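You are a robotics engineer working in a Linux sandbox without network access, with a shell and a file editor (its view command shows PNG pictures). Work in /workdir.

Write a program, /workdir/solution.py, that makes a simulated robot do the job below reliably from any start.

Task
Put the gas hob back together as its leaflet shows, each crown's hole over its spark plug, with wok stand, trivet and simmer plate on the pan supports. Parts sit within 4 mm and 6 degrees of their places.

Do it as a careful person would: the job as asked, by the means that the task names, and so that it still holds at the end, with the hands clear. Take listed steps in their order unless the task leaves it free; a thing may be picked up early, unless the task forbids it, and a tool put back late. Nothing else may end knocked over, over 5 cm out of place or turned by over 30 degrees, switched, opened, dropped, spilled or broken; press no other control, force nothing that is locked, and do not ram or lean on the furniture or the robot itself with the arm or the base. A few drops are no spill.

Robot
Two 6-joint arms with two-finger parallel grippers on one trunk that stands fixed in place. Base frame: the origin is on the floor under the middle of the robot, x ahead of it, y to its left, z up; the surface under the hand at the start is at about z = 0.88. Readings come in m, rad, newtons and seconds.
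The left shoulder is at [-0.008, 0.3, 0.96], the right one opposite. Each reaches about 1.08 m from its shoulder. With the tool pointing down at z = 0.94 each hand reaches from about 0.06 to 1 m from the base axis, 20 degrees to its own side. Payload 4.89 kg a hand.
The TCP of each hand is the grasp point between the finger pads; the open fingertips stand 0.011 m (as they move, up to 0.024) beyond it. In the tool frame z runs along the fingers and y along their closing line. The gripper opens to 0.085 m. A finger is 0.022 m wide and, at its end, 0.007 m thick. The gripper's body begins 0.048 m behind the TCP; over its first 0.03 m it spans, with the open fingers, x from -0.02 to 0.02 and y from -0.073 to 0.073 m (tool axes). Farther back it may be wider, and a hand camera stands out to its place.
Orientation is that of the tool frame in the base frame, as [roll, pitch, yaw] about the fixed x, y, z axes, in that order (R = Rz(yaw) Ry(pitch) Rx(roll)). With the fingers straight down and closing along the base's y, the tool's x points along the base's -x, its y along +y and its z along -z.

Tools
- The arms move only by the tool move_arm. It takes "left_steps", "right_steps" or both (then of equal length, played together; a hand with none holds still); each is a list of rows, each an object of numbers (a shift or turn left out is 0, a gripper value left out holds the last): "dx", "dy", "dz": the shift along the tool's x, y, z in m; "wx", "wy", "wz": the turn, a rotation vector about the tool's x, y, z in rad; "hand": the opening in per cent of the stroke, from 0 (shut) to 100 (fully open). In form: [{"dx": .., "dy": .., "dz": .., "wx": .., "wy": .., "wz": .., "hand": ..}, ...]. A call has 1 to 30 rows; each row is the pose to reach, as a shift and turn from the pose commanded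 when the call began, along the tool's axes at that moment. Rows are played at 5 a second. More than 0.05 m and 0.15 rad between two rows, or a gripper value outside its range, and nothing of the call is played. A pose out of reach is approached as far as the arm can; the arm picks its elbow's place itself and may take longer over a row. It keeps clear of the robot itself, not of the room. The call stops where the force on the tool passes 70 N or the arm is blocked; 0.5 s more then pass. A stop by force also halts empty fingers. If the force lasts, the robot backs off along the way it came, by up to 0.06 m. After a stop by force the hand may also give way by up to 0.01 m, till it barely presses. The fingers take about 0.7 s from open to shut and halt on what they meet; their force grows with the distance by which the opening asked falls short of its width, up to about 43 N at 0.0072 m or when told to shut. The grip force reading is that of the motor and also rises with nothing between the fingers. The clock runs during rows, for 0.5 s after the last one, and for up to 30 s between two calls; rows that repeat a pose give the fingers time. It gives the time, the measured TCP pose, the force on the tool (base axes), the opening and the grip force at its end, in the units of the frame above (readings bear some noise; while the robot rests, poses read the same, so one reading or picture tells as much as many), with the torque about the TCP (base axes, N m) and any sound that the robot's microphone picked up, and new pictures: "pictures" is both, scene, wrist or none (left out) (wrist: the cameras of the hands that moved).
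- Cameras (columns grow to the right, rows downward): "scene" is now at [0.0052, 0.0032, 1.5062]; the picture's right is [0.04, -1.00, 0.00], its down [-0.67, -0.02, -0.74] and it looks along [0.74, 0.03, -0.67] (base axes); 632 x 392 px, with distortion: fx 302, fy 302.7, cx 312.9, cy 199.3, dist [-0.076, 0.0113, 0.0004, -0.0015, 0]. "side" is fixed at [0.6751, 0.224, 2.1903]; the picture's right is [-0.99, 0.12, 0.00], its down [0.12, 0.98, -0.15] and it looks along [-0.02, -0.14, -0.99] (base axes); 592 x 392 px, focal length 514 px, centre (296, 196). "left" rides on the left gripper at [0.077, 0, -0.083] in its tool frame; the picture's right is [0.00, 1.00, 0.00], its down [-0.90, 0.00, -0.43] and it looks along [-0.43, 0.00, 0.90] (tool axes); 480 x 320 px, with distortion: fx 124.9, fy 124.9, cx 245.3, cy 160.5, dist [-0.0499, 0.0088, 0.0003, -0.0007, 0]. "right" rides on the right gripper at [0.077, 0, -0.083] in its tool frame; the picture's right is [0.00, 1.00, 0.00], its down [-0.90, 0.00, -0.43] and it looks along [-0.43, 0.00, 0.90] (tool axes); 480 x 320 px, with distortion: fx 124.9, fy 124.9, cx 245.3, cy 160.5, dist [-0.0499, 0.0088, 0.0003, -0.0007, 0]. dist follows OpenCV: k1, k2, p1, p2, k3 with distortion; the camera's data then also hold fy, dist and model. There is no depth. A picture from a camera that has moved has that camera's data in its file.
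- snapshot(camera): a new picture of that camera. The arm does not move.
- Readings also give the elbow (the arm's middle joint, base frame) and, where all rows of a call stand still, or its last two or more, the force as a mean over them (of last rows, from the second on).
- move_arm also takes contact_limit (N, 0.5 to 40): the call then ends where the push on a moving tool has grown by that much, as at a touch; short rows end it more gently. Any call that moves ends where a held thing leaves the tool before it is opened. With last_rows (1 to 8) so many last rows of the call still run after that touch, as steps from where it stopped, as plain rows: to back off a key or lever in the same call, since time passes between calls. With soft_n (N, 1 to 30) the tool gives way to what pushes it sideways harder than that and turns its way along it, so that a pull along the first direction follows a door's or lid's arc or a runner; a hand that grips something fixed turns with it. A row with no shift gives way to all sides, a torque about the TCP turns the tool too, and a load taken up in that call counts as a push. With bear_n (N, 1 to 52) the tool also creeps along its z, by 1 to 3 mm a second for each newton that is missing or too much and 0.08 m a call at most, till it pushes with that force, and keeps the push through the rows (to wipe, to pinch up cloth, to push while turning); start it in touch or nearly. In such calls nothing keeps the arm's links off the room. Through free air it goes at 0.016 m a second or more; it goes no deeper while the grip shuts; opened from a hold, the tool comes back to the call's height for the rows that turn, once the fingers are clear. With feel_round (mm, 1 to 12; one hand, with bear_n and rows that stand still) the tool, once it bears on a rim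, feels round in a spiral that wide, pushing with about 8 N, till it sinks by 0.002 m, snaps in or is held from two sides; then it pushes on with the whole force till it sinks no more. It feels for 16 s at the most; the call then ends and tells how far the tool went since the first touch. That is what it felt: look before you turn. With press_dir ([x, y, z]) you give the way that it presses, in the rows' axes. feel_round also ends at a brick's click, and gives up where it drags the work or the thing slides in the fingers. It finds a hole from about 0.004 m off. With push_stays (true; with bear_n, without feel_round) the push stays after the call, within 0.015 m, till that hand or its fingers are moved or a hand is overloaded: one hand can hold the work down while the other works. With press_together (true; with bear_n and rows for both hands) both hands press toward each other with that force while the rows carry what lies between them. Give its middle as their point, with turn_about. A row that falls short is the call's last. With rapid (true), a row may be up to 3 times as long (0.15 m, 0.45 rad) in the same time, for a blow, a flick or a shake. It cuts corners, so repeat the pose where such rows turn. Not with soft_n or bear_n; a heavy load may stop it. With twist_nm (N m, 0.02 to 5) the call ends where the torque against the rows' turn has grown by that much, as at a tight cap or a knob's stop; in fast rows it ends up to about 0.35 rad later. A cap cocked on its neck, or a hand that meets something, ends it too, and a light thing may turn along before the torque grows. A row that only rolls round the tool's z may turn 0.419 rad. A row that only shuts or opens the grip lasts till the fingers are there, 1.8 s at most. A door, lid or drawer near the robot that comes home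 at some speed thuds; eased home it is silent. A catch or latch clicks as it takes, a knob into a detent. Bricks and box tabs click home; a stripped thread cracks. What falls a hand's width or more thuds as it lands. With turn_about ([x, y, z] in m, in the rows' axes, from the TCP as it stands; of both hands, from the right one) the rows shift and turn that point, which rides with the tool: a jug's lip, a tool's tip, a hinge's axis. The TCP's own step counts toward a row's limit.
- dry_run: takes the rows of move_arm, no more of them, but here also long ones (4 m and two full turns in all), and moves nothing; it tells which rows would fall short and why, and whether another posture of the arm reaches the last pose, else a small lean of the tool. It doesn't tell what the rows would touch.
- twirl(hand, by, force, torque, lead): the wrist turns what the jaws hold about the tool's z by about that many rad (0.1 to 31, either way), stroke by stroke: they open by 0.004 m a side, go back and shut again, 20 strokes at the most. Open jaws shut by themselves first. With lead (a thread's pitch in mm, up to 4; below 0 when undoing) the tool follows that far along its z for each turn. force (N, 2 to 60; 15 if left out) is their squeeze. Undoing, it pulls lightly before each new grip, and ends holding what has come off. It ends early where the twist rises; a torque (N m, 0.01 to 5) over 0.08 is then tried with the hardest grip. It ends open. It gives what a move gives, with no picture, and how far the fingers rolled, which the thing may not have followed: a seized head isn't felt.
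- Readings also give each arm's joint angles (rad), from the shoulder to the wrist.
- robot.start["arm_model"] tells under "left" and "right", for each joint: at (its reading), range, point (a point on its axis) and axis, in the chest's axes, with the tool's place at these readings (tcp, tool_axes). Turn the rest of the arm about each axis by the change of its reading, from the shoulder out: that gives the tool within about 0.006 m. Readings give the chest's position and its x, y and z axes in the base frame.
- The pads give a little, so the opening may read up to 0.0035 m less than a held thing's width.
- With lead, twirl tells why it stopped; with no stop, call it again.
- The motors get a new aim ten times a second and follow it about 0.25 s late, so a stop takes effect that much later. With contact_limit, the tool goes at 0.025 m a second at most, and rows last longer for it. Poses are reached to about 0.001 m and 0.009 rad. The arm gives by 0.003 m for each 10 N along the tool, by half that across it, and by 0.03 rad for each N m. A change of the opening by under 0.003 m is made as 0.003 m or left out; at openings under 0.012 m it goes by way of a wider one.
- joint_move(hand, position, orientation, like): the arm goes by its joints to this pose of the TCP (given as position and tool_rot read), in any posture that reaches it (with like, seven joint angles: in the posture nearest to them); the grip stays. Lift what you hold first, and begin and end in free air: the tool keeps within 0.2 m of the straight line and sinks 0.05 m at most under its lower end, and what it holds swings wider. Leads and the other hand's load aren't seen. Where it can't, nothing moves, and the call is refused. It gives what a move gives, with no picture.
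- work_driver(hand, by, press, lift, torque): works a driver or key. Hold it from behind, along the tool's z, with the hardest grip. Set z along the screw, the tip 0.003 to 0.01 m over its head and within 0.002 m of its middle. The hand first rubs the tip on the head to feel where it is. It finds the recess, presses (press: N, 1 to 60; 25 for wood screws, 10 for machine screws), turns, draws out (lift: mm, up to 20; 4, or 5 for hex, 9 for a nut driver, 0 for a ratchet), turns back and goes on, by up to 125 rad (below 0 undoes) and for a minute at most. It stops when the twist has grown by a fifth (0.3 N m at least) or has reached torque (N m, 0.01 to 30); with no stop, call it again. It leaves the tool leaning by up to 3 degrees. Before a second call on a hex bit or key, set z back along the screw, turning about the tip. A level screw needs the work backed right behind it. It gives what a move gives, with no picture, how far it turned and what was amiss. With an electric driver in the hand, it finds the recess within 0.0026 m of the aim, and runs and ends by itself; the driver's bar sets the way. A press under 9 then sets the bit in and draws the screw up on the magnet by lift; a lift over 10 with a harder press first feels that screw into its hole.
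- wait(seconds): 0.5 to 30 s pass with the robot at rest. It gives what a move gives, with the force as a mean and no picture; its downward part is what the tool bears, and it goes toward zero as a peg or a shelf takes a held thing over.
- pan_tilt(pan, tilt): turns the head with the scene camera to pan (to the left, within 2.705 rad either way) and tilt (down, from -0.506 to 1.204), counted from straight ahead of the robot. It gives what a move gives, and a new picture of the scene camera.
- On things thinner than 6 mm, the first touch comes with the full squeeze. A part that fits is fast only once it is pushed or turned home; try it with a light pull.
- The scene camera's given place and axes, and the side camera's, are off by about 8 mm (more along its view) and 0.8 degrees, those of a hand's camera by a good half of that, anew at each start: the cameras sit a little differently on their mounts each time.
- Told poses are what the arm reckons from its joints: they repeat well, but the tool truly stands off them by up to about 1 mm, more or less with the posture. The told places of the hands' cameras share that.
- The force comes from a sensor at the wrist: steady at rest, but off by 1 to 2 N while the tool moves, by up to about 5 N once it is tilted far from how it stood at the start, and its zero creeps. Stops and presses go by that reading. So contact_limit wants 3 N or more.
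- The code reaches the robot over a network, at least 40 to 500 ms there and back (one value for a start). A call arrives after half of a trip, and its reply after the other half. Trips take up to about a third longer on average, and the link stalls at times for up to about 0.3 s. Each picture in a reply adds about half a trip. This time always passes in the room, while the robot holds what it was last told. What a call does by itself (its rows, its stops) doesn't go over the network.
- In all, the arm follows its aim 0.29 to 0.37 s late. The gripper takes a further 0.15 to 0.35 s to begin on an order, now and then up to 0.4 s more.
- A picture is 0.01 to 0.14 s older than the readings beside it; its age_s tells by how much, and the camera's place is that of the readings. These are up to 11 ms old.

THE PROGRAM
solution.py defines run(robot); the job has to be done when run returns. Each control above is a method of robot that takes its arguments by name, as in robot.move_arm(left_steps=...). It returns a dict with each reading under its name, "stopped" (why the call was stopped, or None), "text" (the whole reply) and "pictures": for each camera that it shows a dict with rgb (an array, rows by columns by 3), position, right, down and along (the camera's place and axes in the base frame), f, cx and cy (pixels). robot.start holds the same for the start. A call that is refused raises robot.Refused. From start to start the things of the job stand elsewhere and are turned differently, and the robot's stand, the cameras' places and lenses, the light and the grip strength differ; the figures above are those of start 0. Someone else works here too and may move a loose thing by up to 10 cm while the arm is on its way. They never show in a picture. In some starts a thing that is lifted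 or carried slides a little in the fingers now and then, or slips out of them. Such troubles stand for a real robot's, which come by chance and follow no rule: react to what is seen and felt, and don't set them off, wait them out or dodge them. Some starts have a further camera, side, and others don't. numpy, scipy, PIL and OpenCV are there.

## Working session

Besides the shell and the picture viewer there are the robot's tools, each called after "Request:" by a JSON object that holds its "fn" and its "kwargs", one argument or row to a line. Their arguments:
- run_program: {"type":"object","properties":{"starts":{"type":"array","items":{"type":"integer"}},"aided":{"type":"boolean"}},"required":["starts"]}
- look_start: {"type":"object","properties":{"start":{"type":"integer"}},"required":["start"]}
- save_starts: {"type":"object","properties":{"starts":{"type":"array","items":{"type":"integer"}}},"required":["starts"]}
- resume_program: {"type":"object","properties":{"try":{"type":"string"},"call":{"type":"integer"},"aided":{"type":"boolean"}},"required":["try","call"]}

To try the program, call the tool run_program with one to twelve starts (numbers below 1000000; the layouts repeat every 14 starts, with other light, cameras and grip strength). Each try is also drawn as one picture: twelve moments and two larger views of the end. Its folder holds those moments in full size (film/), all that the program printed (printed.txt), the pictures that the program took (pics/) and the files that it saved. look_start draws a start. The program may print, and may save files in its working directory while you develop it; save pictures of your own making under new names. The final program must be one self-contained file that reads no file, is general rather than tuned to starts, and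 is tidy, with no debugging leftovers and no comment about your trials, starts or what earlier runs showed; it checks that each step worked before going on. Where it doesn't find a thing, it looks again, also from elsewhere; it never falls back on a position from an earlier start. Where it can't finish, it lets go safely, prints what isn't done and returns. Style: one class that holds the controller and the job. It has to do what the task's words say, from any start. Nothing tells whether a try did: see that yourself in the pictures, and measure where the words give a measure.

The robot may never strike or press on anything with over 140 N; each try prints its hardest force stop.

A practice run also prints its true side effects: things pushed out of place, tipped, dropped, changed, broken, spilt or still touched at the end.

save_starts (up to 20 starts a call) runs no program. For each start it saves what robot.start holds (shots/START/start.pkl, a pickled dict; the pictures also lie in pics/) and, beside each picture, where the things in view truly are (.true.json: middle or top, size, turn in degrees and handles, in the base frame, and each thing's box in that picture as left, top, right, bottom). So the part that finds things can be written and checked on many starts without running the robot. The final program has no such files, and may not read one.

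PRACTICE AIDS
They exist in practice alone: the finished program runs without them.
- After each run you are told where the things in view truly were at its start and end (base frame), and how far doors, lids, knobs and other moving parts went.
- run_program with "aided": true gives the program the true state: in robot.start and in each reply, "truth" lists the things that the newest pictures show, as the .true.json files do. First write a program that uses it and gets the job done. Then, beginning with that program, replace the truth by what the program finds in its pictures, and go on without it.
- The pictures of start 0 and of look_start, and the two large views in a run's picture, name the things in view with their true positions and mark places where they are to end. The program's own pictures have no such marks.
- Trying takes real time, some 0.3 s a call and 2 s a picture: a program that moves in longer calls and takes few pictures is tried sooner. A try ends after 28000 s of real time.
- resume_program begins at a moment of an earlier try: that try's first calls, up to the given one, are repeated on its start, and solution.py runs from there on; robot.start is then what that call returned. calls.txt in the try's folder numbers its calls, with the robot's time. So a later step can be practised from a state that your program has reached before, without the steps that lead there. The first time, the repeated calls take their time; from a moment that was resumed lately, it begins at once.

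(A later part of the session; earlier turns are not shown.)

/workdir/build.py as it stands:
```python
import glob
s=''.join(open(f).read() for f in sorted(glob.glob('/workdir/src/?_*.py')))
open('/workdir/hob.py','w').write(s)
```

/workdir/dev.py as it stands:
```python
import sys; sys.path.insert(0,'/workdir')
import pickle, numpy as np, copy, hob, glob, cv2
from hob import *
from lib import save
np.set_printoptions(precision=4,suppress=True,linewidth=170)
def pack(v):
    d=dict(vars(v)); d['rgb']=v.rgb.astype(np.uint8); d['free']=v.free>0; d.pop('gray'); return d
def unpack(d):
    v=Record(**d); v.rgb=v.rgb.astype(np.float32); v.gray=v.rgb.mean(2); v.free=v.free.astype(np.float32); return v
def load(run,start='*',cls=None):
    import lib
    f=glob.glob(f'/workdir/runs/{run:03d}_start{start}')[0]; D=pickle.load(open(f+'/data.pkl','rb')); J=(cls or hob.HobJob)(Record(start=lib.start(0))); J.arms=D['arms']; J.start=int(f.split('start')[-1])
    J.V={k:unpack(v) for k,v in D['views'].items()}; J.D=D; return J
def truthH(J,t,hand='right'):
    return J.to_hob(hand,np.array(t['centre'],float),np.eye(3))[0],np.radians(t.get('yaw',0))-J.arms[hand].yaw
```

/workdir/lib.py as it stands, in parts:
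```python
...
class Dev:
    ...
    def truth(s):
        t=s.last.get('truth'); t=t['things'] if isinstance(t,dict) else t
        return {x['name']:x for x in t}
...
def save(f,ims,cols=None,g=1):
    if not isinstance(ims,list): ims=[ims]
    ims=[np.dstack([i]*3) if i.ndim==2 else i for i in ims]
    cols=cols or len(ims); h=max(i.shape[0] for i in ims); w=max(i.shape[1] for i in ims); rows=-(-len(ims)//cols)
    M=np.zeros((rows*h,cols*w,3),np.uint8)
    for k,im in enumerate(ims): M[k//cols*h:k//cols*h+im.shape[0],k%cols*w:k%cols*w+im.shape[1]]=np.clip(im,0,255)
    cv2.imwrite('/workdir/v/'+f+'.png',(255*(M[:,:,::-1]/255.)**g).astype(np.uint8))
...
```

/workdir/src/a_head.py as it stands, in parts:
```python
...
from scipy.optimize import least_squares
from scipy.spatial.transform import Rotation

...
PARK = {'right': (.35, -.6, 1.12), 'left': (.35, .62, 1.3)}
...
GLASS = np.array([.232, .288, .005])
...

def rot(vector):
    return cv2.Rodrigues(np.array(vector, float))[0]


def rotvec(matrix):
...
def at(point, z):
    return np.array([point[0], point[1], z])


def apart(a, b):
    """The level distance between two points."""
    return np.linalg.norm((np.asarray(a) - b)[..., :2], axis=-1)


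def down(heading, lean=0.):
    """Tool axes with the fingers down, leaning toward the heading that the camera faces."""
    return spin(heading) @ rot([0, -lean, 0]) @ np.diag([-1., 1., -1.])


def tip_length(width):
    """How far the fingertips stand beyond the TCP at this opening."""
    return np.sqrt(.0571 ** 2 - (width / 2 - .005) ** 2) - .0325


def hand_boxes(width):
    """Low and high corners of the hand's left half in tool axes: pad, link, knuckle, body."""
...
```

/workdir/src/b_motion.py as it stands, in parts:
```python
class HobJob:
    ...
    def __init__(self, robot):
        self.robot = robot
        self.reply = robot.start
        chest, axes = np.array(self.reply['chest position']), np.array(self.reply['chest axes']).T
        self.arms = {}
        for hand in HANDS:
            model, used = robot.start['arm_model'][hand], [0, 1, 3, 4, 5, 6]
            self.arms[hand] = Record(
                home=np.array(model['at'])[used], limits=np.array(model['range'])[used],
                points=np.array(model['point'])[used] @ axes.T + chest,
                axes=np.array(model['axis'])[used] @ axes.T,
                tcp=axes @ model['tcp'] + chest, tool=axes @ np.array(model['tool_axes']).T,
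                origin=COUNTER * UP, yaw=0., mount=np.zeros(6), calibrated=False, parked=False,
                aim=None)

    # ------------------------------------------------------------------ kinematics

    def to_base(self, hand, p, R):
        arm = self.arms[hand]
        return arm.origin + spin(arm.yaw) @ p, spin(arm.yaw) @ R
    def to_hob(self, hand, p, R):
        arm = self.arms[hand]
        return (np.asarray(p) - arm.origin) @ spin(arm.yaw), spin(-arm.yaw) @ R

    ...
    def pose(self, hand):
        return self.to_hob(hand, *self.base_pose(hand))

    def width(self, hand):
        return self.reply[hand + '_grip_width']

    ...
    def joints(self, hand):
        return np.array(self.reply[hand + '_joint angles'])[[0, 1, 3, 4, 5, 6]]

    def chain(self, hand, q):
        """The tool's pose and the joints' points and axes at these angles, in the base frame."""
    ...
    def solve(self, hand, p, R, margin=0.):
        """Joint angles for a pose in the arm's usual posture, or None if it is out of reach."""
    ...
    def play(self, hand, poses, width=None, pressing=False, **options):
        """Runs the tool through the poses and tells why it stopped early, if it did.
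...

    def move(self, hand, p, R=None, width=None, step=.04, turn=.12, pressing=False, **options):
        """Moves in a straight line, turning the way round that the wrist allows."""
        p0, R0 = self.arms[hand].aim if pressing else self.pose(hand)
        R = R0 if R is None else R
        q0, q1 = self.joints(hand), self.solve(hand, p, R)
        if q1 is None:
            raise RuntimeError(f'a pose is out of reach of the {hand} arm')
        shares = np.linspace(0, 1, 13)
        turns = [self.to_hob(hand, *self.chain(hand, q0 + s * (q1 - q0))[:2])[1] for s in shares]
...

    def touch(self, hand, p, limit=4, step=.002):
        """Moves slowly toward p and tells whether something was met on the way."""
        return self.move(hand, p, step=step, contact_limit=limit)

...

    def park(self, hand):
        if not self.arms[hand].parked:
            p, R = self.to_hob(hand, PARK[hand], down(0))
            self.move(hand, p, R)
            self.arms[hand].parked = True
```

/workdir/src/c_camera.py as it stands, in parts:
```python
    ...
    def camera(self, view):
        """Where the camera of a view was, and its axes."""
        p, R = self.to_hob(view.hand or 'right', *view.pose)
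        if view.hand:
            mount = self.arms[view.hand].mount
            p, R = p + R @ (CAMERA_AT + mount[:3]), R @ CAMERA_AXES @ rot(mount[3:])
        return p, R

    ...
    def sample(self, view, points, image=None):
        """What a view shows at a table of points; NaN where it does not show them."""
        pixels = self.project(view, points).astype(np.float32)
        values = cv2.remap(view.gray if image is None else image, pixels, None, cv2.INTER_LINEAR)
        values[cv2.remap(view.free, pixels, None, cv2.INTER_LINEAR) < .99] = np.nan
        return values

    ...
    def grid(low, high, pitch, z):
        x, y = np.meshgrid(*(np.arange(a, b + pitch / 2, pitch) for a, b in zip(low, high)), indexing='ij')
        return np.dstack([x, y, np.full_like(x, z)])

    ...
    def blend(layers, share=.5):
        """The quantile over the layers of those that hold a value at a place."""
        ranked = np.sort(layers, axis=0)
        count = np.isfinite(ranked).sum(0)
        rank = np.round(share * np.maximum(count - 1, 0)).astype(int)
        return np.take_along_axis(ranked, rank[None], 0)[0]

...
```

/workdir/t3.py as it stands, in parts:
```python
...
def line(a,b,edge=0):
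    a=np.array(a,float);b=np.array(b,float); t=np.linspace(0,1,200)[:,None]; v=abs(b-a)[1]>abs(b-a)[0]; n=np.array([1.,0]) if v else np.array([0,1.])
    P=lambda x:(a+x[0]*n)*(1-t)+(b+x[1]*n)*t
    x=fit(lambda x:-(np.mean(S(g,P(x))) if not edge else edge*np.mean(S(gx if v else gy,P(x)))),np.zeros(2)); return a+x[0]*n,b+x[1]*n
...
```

View /workdir/v/a.png

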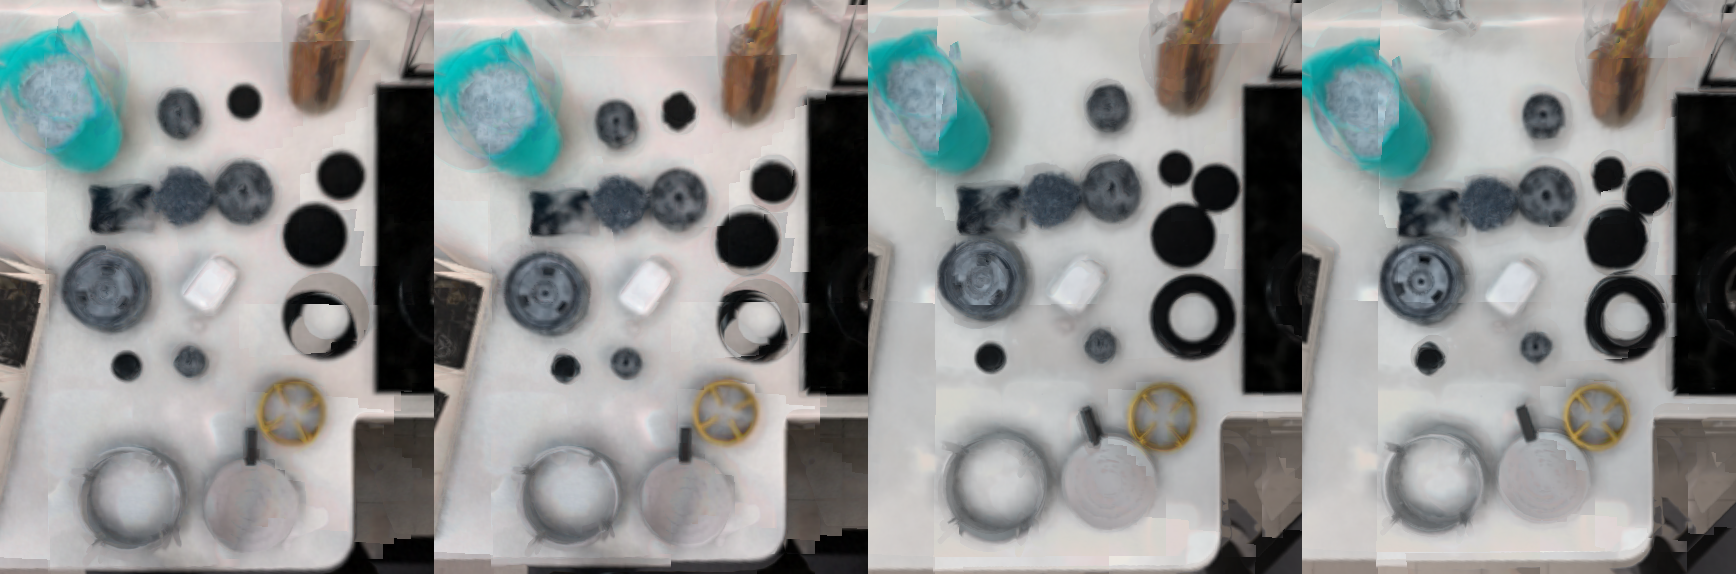

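```bash
cd /workdir && python - <<'E'
from dev import *
J=load(32,9); ims=[]
for n,z,h in (('small burner crown',.019,.04),('medium burner crown',.017,.05),('large burner crown',.017,.06),('wok burner crown',.018,.08),('wok stand',.024,.1),('brass trivet',.015,.07),('simmer plate',.005,.12)):
    for k,v in J.V.items():
        if k.startswith(n):
            c,y=truthH(J,v.truth[n]); g=J.grid(c[:2]-h,c[:2]+h,h/190,z); im=np.nan_to_num(J.sample(v,g,v.rgb))[::-1,::-1].copy()
            cv2.drawMarker(im,(190,190),(255,0,0),0,12); cv2.line(im,(int(190-170*np.sin(y)),int(190-170*np.cos(y))),(int(190-190*np.sin(y)),int(190-190*np.cos(y))),(255,0,0)); ims.append(im); print(k,(J.camera(v)[0]-c).round(3),v.truth[n]['tilt'])
save('a',ims,5,.8)
E
```

```text
small burner crown_031 [-0.001  0.004  0.132] 0
small burner crown_032 [-0.078  0.004  0.119] 0
medium burner crown_017 [-0.066  0.042  0.155] 0
medium burner crown_018 [-0.066  0.042  0.119] 0
large burner crown_027 [-0.066  0.042  0.154] 0
large burner crown_028 [-0.066  0.043  0.119] 0
wok burner crown_021 [-0.043 -0.066  0.157] 0
wok burner crown_022 [-0.042 -0.067  0.121] 0
wok stand_035 [-0.042 -0.067  0.166] 0
wok stand_036 [-0.043 -0.065  0.132] 0
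brass trivet_037 [-0.002  0.004  0.131] 0
brass trivet_038 [-0.078  0.004  0.118] 0
simmer plate_039 [-0.001  0.004  0.195] 0
simmer plate_040 [-0.078  0.004  0.12 ] 0
```

View /workdir/v/a.png

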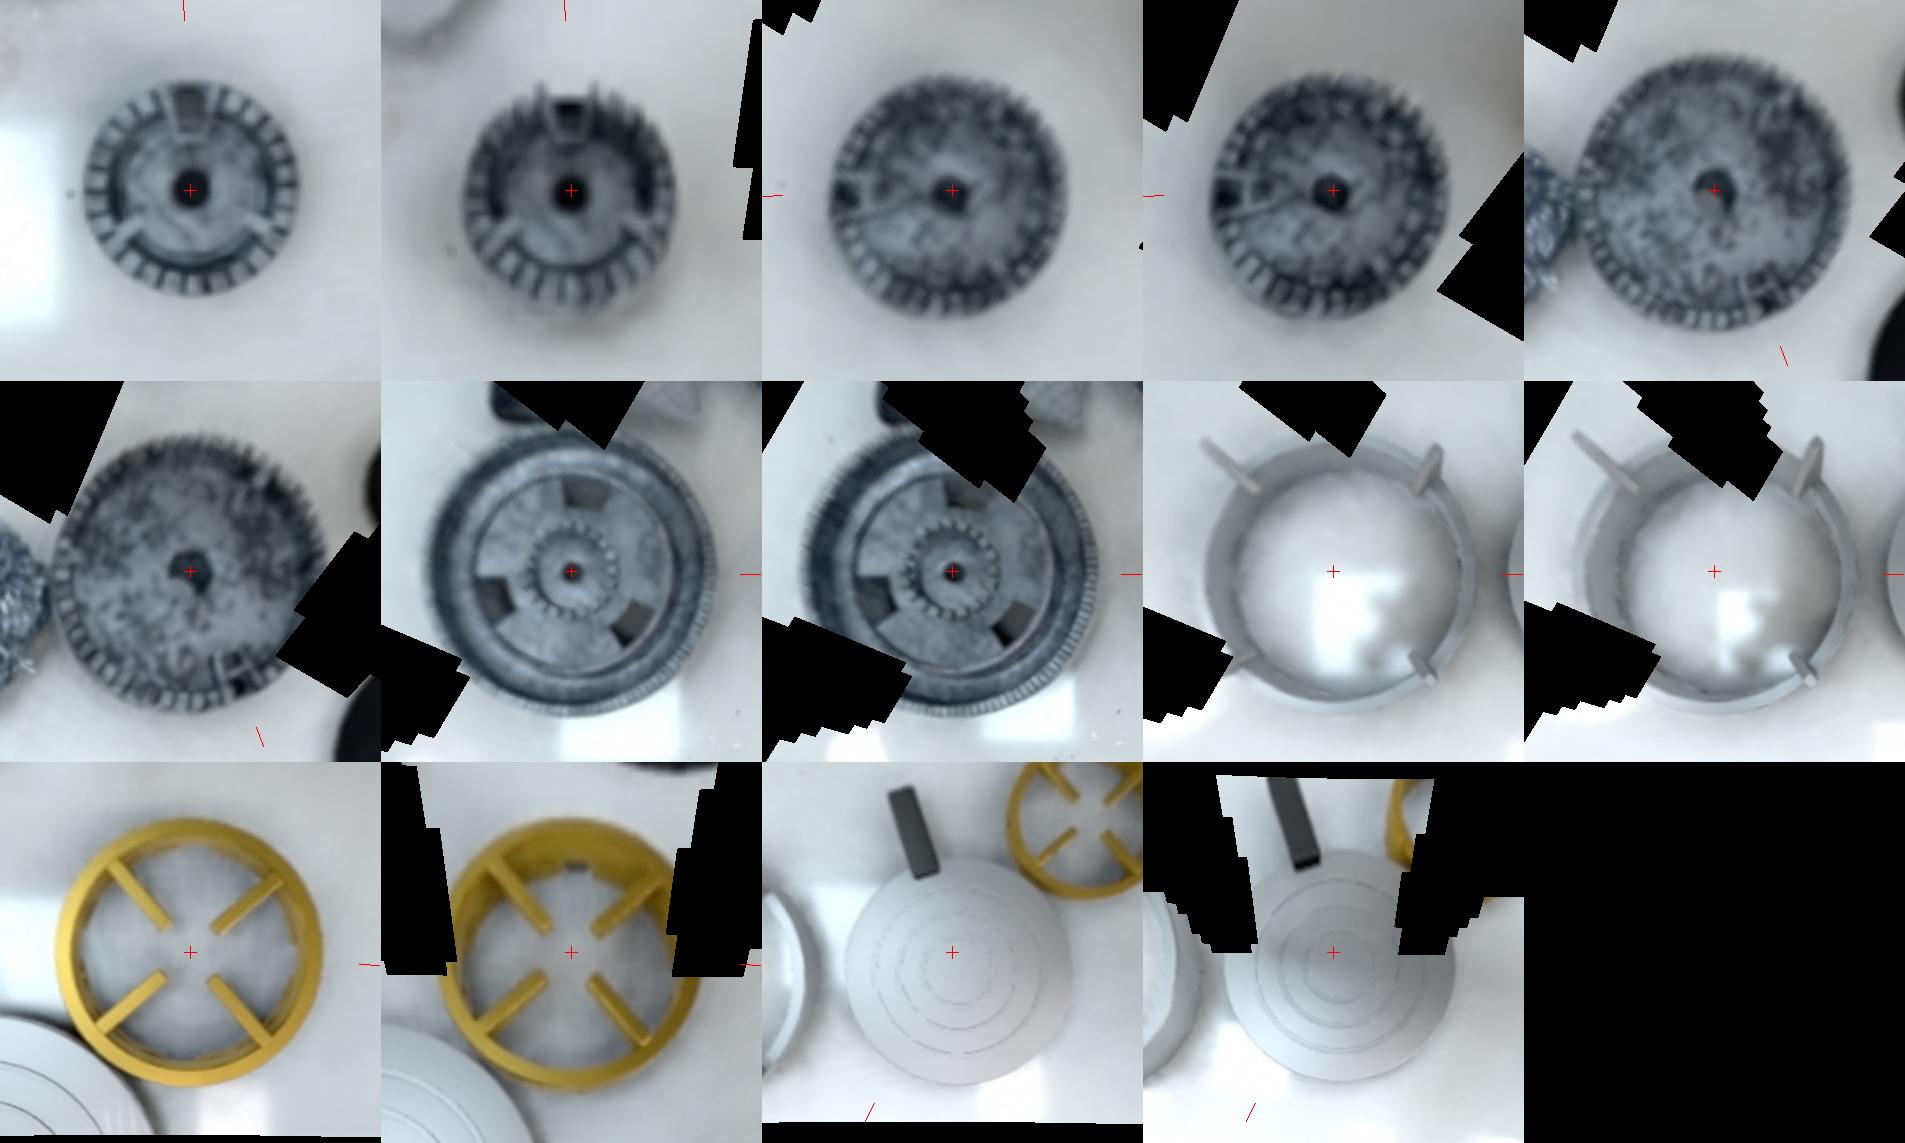

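```bash
cd /workdir && cat > t4.py <<'E'
from dev import *
from scipy.signal import fftconvolve
from scipy.ndimage import maximum_filter
P={'small burner crown':(.0235,.015),'medium burner crown':(.0325,.013),'large burner crown':(.0445,.013),'wok burner crown':(.062,.012),
'small burner cap':(.0262,.002),'medium burner cap':(.0366,.002),'large burner cap':(.049,.002),'wok centre cap':(.023,.002),'wok burner ring':(.0645,.002),
'brass trivet':(.05,.012),'wok stand':(.073,.02),'simmer plate':(.0698,.005)}
pitch=.002
def fields(J,V,z):
    g=J.grid((-.5,.25),(.33,.85),pitch,z); F=[];L=[]
    for v in V:
        im=J.sample(v,g,v.rgb); im=im/np.nanpercentile(im.reshape(-1,3),65,axis=0); L.append(im)
        lg=np.log(im.min(2)+.1); lg=cv2.GaussianBlur(lg,(5,5),.8); gx,gy=np.gradient(lg); c=gx+1j*gy; F.append(c*c/(abs(c)**2+.02**2))
    F=np.array(F); n=np.isfinite(F).sum(0)
    return g,np.nansum(F,0)/np.maximum(n,1),np.nan_to_num(J.blend(np.array(L)))
ims=[]
for s in (2,9):
    J=load(32,s); V=[v for k,v in J.V.items() if k.startswith('sur')]; T={}
    for v in V: T.update(v.truth)
    for n,(r,z) in P.items():
        g,F,L=fields(J,V,z); k=J.grid((-.08,-.08),(.08,.08),pitch,0); kk=k[...,0]+1j*k[...,1]; w=np.exp(-.5*((abs(kk)-r)/.001)**2); w/=w.sum()
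        S=fftconvolve(F,w*np.exp(-2j*np.angle(kk)),'same').real; pk=np.argwhere((S==maximum_filter(S,9))); pk=pk[np.argsort(-S[tuple(pk.T)])][:4]
        c=truthH(J,T[n])[0]; print(s,n.ljust(20),' | '.join('%.2f d%3.0f'%(S[tuple(p)],1e3*apart(g[tuple(p)],c)) for p in pk),end='   ')
        p=min(pk,key=lambda p:apart(g[tuple(p)],c)); d=apart(g,g[tuple(p)]); print(np.array([np.median(L.min(2)[(d>=a*r)&(d<(a+.15)*r)]) for a in np.arange(0,1.3,.15)]).round(2))
E
python t4.py
```

```text
2 small burner crown   0.94 d  1 | 0.91 d388 | 0.73 d 92 | 0.55 d366   [0.19 0.37 0.47 0.42 0.36 0.4  0.61 0.82 0.89]
2 medium burner crown  0.95 d253 | 0.84 d  2 | 0.59 d147 | 0.55 d368   [0.3  0.42 0.44 0.39 0.33 0.33 0.49 0.8  0.92]
2 large burner crown   0.92 d120 | 0.85 d  2 | 0.76 d334 | 0.65 d225   [0.3  0.48 0.51 0.41 0.38 0.38 0.53 0.86 0.97]
2 wok burner crown     0.81 d  2 | 0.64 d324 | 0.60 d295 | 0.59 d308   [0.5  0.5  0.54 0.54 0.41 0.44 0.49 0.83 0.93]
2 small burner cap     0.99 d  0 | 0.90 d435 | 0.86 d400 | 0.58 d178   [0.14 0.14 0.14 0.13 0.12 0.19 0.55 0.98 1.08]
2 medium burner cap    0.99 d  1 | 0.84 d258 | 0.63 d214 | 0.62 d238   [0.09 0.09 0.09 0.09 0.07 0.11 0.57 0.98 1.07]
2 large burner cap     0.99 d  1 | 0.88 d270 | 0.75 d136 | 0.71 d122   [0.06 0.07 0.06 0.06 0.06 0.06 0.53 0.99 1.  ]
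2 wok centre cap       0.99 d436 | 0.98 d  1 | 0.82 d 97 | 0.47 d222   [0.11 0.12 0.13 0.16 0.17 0.28 0.61 0.92 0.98]
2 wok burner ring      0.84 d313 | 0.64 d  3 | 0.62 d 31 | 0.61 d352   [0.94 0.86 0.84 0.76 0.88 0.94 0.9  0.91 0.96]
2 brass trivet         0.92 d  1 | 0.82 d266 | 0.75 d137 | 0.65 d341   [0.81 0.75 0.68 0.64 0.59 0.43 0.52 0.8  0.88]
2 wok stand            0.61 d  3 | 0.54 d299 | 0.49 d 29 | 0.49 d 21   [1.   1.   0.96 0.87 0.75 0.6  0.69 0.76 0.86]
2 simmer plate         0.71 d374 | 0.58 d167 | 0.55 d 17 | 0.54 d295   [0.75 0.77 0.78 0.79 0.8  0.82 0.82 0.85 0.94]
9 small burner crown   0.92 d  0 | 0.83 d282 | 0.66 d161 | 0.59 d356   [0.21 0.35 0.46 0.42 0.37 0.38 0.57 0.81 0.87]
9 medium burner crown  0.87 d  1 | 0.83 d332 | 0.83 d196 | 0.58 d114   [0.27 0.43 0.46 0.39 0.32 0.3  0.51 0.85 0.94]
9 large burner crown   0.81 d  1 | 0.79 d123 | 0.71 d213 | 0.70 d227   [0.23 0.46 0.48 0.4  0.37 0.35 0.47 0.84 0.93]
9 wok burner crown     0.89 d312 | 0.75 d  6 | 0.62 d294 | 0.50 d323   [0.57 0.59 0.54 0.53 0.41 0.46 0.48 0.8  0.95]
9 small burner cap     0.98 d  2 | 0.91 d398 | 0.79 d289 | 0.60 d125   [0.09 0.09 0.09 0.08 0.07 0.1  0.5  0.89 0.99]
9 medium burner cap    0.99 d196 | 0.85 d200 | 0.85 d  2 | 0.48 d 84   [0.05 0.06 0.06 0.06 0.05 0.06 0.43 0.83 0.83]
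9 large burner cap     0.91 d  4 | 0.78 d275 | 0.77 d117 | 0.77 d123   [0.07 0.07 0.07 0.07 0.07 0.07 0.44 0.95 0.96]
9 wok centre cap       0.98 d  0 | 0.98 d398 | 0.80 d167 | 0.47 d402   [0.12 0.11 0.11 0.13 0.13 0.23 0.58 0.95 1.  ]
9 wok burner ring      0.98 d  0 | 0.80 d315 | 0.62 d370 | 0.62 d376   [0.98 0.97 0.92 0.64 0.06 0.07 0.39 0.95 0.96]
9 brass trivet         0.85 d  4 | 0.76 d156 | 0.75 d165 | 0.74 d150   [0.77 0.74 0.67 0.64 0.56 0.39 0.5  0.79 0.89]
9 wok stand            0.67 d  4 | 0.49 d 24 | 0.48 d 17 | 0.45 d294   [1.09 1.09 1.05 0.94 0.8  0.64 0.73 0.89 0.99]
9 simmer plate         0.66 d271 | 0.61 d341 | 0.58 d151 | 0.57 d 17   [0.89 0.88 0.88 0.87 0.86 0.87 0.87 0.81 0.91]/workdir/t4.py:12: RuntimeWarning: invalid value encountered in divide
  lg=np.log(im.min(2)+.1); lg=cv2.GaussianBlur(lg,(5,5),.8); gx,gy=np.gradient(lg); c=gx+1j*gy; F.append(c*c/(abs(c)**2+.02**2))
```

```bash
cd /workdir && python - <<'E'
import re
s=open('src/b_motion.py').read()
a=s.index('    def move(self'); b=s.index('    def touch(self')
s=s[:a]+'''    def swing(self, hand, p, R0, R):
        """The tool's axes as a function of the share of a turn, the way round that the wrist allows."""
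        q0, q1 = self.joints(hand), self.solve(hand, p, R)
        if q1 is None:
            raise RuntimeError(f'a pose is out of reach of the {hand} arm')
        if abs(q1 - q0).max() < 1:
            return Slerp([0, 1], Rotation.from_matrix([R0, R]))
        shares = np.linspace(0, 1, 13)
        turns = [self.to_hob(hand, *self.chain(hand, q0 + s * (q1 - q0))[:2])[1] for s in shares[1:-1]]
        return Slerp(shares, Rotation.from_matrix([R0, *turns, R]))

    def follow(self, hand, points, turns, width=None, step=.04, turn=.13, pressing=False, **options):
        """Follows a finely sampled path and tells whether a touch that was asked for ended it."""
        effort = np.maximum(np.linalg.norm(np.diff(points, axis=0), axis=1) / step,
                            (turns[:-1].inv() * turns[1:]).magnitude() / turn)
        clock = np.r_[0, np.cumsum(effort + 1e-9)]
        ticks = np.linspace(0, clock[-1], int(clock[-1]) + 2)[1:]
        poses = list(zip(interp1d(clock, points, axis=0)(ticks), Slerp(clock, turns)(ticks).as_matrix()))
        poses += [poses[-1]] * (2 if 'pictures' in options else 1)
        count = 1 + (len(poses) - 1) // 30
        for k, piece in enumerate(np.array_split(np.arange(len(poses)), count)):
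            settings = {key: options[key] for key in options if key != 'pictures' or k == count - 1}
            stopped = self.play(hand, [poses[i] for i in piece], width, pressing or k > 0, **settings)
            if stopped and 'contact_limit' in options and 'changed by' in stopped:
                return True
            if stopped:
                raise RuntimeError(stopped)
        return False

    def move(self, hand, p, R=None, width=None, pressing=False, **options):
        """Moves in a straight line."""
        p0, R0 = self.arms[hand].aim if pressing else self.pose(hand)
        shares = np.linspace(0, 1, 25)
        turns = self.swing(hand, p, R0, R0 if R is None else R)(shares)
        return self.follow(hand, p0 + np.outer(shares, p - p0), turns, width, pressing=pressing, **options)

'''+s[b:]
s=s[:s.index('    def park(self')]
open('src/b_motion.py','w').write(s)
s=open('src/a_head.py').read()
s=s.replace("from scipy.ndimage import","from scipy.interpolate import interp1d\nfrom scipy.ndimage import").replace("import Rotation","import Rotation, Slerp")
open('src/a_head.py','w').write(s)
E
cat > src/d_room.py <<'E'
    # ------------------------------------------------------------------ obstacles and routes

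    def bare(self, view):
        """1 for the pixels that look like the empty counter: light, pale and smooth."""
        counter = np.nanpercentile(self.sample(view, self.table[::4, ::4], view.rgb)[self.worktop[::4, ::4]], 65, axis=0)
        tone = cv2.GaussianBlur(view.rgb / counter.astype(np.float32), (0, 0), 1)
        light = tone.mean(2)
        plain = (light > .55) & (np.ptp(tone, axis=2) < .15 * light) & (np.hypot(*np.gradient(light)) < .04)
        return cv2.erode(plain.astype(np.float32), np.ones((3, 3)))

    def map_obstacles(self, views):
        """Carves a height map: space is free where the counter or a known part is seen through it."""
        x, y = self.table[..., 0], self.table[..., 1]
        known = (x < -.44) | (y < GLASS[1] + .012) & (x < GLASS[0] + .012) | (y < .36) & (x < -.22)
        for part in self.parts.values():
            if part.place is not None:
                known |= apart(self.table, part.place) < part.radius + .012 + part.height / 2
        floors = [(known | (self.sample(v, self.table, self.bare(v)) > .5)).astype(np.float32) for v in views]
        levels = np.r_[np.arange(0, .05, .005), np.arange(.05, .161, .01)]
        self.heights = np.zeros_like(x)
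        for z, above in zip(levels, np.r_[levels[1:], TALL]):
            through = 0
            for view, floor in zip(views, floors):
                eye = self.camera(view)[0]
                gain, (row, column) = eye[2] / max(eye[2] - z, .02), (eye[:2] - MAP_LOW) / MAP_PITCH
                warp = np.array([[gain, 0, column * (1 - gain)], [0, gain, row * (1 - gain)]])
                through = through + cv2.warpAffine(floor, warp, floor.shape[::-1], flags=cv2.WARP_INVERSE_MAP)
            self.heights[through < 1.5] = above
        self.heights = cv2.morphologyEx(self.heights, cv2.MORPH_OPEN, np.ones((2, 2)))
        self.heights[(y < GLASS[1]) & (x < GLASS[0]) | (x < -.44)] = 0
        self.heights[(x > .34) | (y < -GLASS[1] - .04) & (x > -GLASS[0])] = TALL

    def relief(self, without=None):
        """The height map with the hob and the known parts on it; the bare counter lies at -1."""
        heights = np.where(self.heights > 0, self.heights, -1)
        heights[(abs(self.table) < GLASS).all(2)] = GLASS[2]
        for part in self.parts.values():
            if part is not without and part.place is not None:
                inside = apart(self.table, part.place) < part.radius
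                heights[inside] = np.maximum(heights[inside], part.place[2] + part.height)
        return heights

    @staticmethod
    def cloud(width, count):
        """Points of the hand in tool axes, blurred the more the farther they are from the fingertips."""
        random = np.random.default_rng(0)
        camera = [(.03, 0, -.11), (.1, .025, -.065)]
        clouds = []
        for (low, high), blur in zip([*hand_boxes(width), camera], (.002, .005, .01, .01, .01)):
            points = random.uniform(low, high, (count, 3)) + random.normal(0, blur, (count, 3)) * [1, 1, 0]
            points[:, 2] = high[2] - (high[2] - points[:, 2]) ** 2 / (high[2] - low[2])
            clouds += [points, points * [-1 if high[0] == -low[0] else 1, -1, 1]]
        return np.vstack(clouds)

    @staticmethod
    def crowding(heights, points):
        """The share of the points that lie under the height map."""
        cell = np.clip(np.round((points[..., :2] - MAP_LOW) / MAP_PITCH).astype(int), 0, np.array(heights.shape) - 1)
        return np.clip((heights[cell[..., 0], cell[..., 1]] - points[..., 2]) / .002, 0, 1).mean()

    def travel(self, hand, p, R, width=None, clear=.075, load=None, **options):
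        """Goes up, across by the freest way with the fingertips that high, and down to the pose."""
        p0, R0 = self.pose(hand)
        z = max(p0[2], p[2], clear + tip_length(0))
        swing = self.swing(hand, at(p, z), R0, R)
        heights, cloud = self.relief(), self.cloud(max(self.width(hand), width or 0), 30)
        if load is not None:
            cloud = np.vstack([cloud, load])
        shares, best = np.linspace(0, 1, 31), (np.inf,)
        for via in [(p0 + p) / 2, *self.grid((-.3, .1), (.1, .55), .15, z).reshape(-1, 3)]:
            if self.solve(hand, at(via, z), swing(.5).as_matrix()) is None:
                continue
            points = interp1d([0, .5, 1], [at(p0, z), at(via, z), at(p, z)], axis=0)(shares)
            for early, late in ((0, 1), (0, .5), (.5, 1), (.3, .7)):
                turns = swing(np.clip((shares - early) / (late - early), 0, 1))
                swept = points[:, None] + cloud @ turns.as_matrix().transpose(0, 2, 1)
                cost = 300 * self.crowding(heights, swept) + apart(p0, via) + apart(via, p) - .01 * (late - early)
                if cost < best[0]:
                    best = cost, points, turns
        if len(best) == 1:
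            raise RuntimeError(f'no way leads the {hand} arm there')
        points, turns = np.vstack([p0, best[1], p]), best[2][np.r_[0, :len(shares), -1]]
        return self.follow(hand, points, turns, width, **options)

    def park(self, hand):
        if not self.arms[hand].parked:
            self.travel(hand, *self.to_hob(hand, PARK[hand], down(0)))
            self.arms[hand].parked = True

E
python - <<'E'
s=open('/workdir/src/a_head.py').read()
s=s.replace("\n\n\ndef rot(vector)","""
MAP_LOW, MAP_HIGH, MAP_PITCH = np.array([-.7, -.45]), np.array([.65, 1.1]), .003
TALL = .3


def rot(vector)""")
s=s.replace("""                aim=None)
""","""                aim=None)
        self.table = self.grid(MAP_LOW, MAP_HIGH, MAP_PITCH, 0)
        self.worktop = (abs(self.table[..., 0] + .06) < .38) & (abs(self.table[..., 1] - .53) < .22)
        self.heights = np.zeros(self.worktop.shape)
        self.parts = {}
""")
open('/workdir/src/a_head.py','w').write(s)
E
python build.py; cat > t5.py <<'E'
from dev import *
import time
ims=[]
for s in (2,9):
    J=load(32,s); V=[v for k,v in J.V.items() if k.startswith('sur')]; T={}
    for v in V: T.update(v.truth)
    for n,t in T.items():
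        if any(k in n for k in('crown','cap','burner ring','trivet','stand','simmer')): J.parts[n]=Record(place=at(truthH(J,t)[0],0),radius=t['size'][0]/2,height=t['size'][2])
    t=time.time(); J.map_obstacles(V); print(time.time()-t)
    H=J.relief(); im=cv2.applyColorMap((255*np.sqrt(np.clip(H,0,.3)/.3)).astype(np.uint8),cv2.COLORMAP_TURBO)[::-1,::-1,::-1]
    o=np.nan_to_num(J.blend(np.array([J.sample(v,J.table,v.rgb) for v in V])))[::-1,::-1]
    ims+=[o,im,J.bare(V[0])*255]
save('a',ims,3)
E
python t5.py
```

```text
Traceback (most recent call last):
  File "/workdir/t5.py", line 8, in <module>
    if any(k in n for k in('crown','cap','burner ring','trivet','stand','simmer')): J.parts[n]=Record(place=at(truthH(J,t)[0],0),radius=t['size'][0]/2,height=t['size'][2])
                                                                                    ^^^^^^^
AttributeError: 'HobJob' object has no attribute 'parts'. Did you mean: 'arms'?
```

View /workdir/v/a.png

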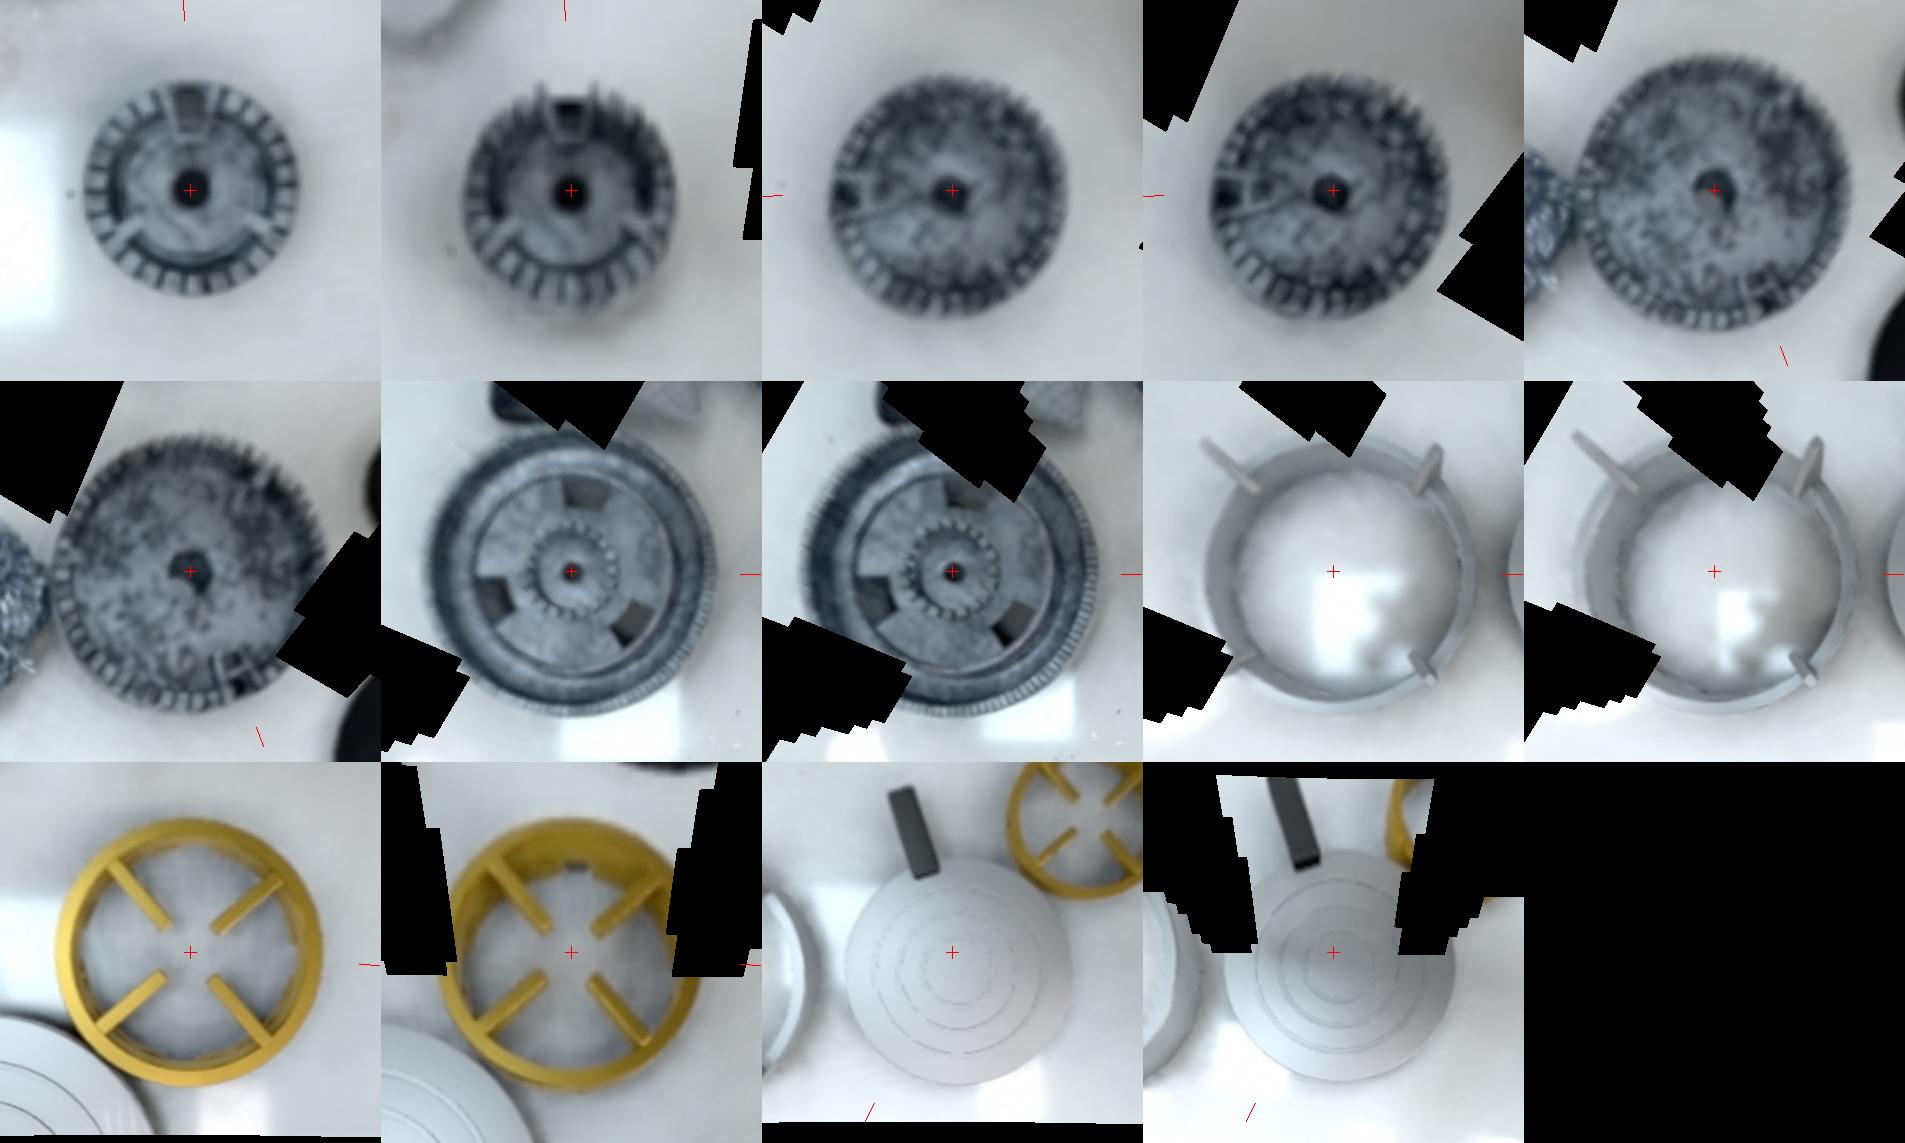

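```bash
cd /workdir && rm v/a.png; grep -n "aim=None" -A3 src/a_head.py; grep -n "def __init__" src/*; sed -i 's/^from lib import save/from lib import save\nimport os\nfor _f in "abc":\n    if os.getcwd()=="\/workdir" and os.path.exists(f"v\/{_f}.png"): os.remove(f"v\/{_f}.png")/' dev.py
```

```text
src/b_motion.py:4:    def __init__(self, robot):
```

```bash
cd /workdir && python - <<'E'
s=open('/workdir/src/b_motion.py').read()
s=s.replace("""                aim=None)
""","""                aim=None)
        self.table = self.grid(MAP_LOW, MAP_HIGH, MAP_PITCH, 0)
        self.worktop = (abs(self.table[..., 0] + .06) < .38) & (abs(self.table[..., 1] - .53) < .22)
        self.heights = np.zeros(self.worktop.shape)
        self.parts = {}
""")
open('/workdir/src/b_motion.py','w').write(s)
E
python build.py; python t5.py
```

```text
0.3979911804199219
0.3425309658050537
```

View /workdir/v/a.png

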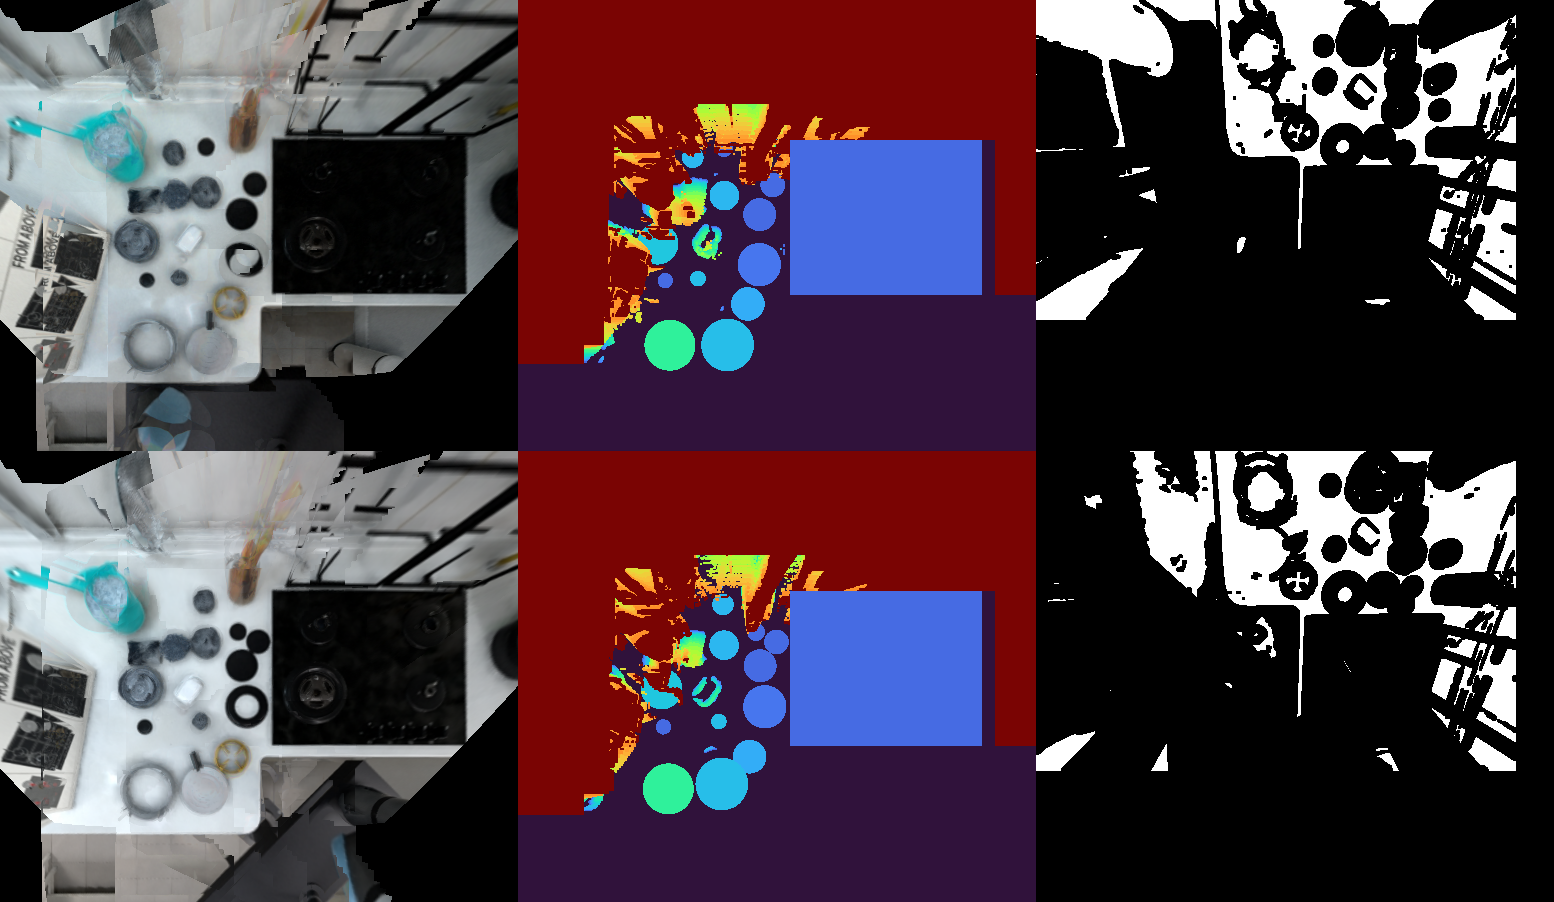

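```bash
cd /workdir && python - <<'E'
s=open('/workdir/src/d_room.py').read()
s=s.replace("self.heights[through < 1.5] = above","self.heights[(through < 1.5) & (self.heights >= z - .011)] = above")
s=s.replace("self.heights = np.zeros_like(x)","self.heights = np.zeros_like(x)")
s=s.replace("""        self.heights = cv2.morphologyEx(self.heights, cv2.MORPH_OPEN, np.ones((2, 2)))
""","""        self.heights = cv2.morphologyEx(self.heights, cv2.MORPH_OPEN, np.ones((2, 2)))
        overhang = cv2.dilate(self.heights, cv2.getStructuringElement(cv2.MORPH_ELLIPSE, (9, 9)))
        self.heights = np.where(overhang > .1, overhang, self.heights)
""")
open('/workdir/src/d_room.py','w').write(s)
E
python build.py; sed -i "s/if k.startswith('sur')\]/if k[:3] in('sur','cal')]/; s/ims+=\[o,im,J.bare(V\[0\])\*255\]/ims+=[cv2.resize(np.ascontiguousarray(i[80:400,30:330]),None,fx=1.5,fy=1.5) for i in (o,im)]/; s/save('a',ims,3)/save('a',ims,4)/" t5.py; python t5.py
```

```text
1.094775915145874
0.6468327045440674
```

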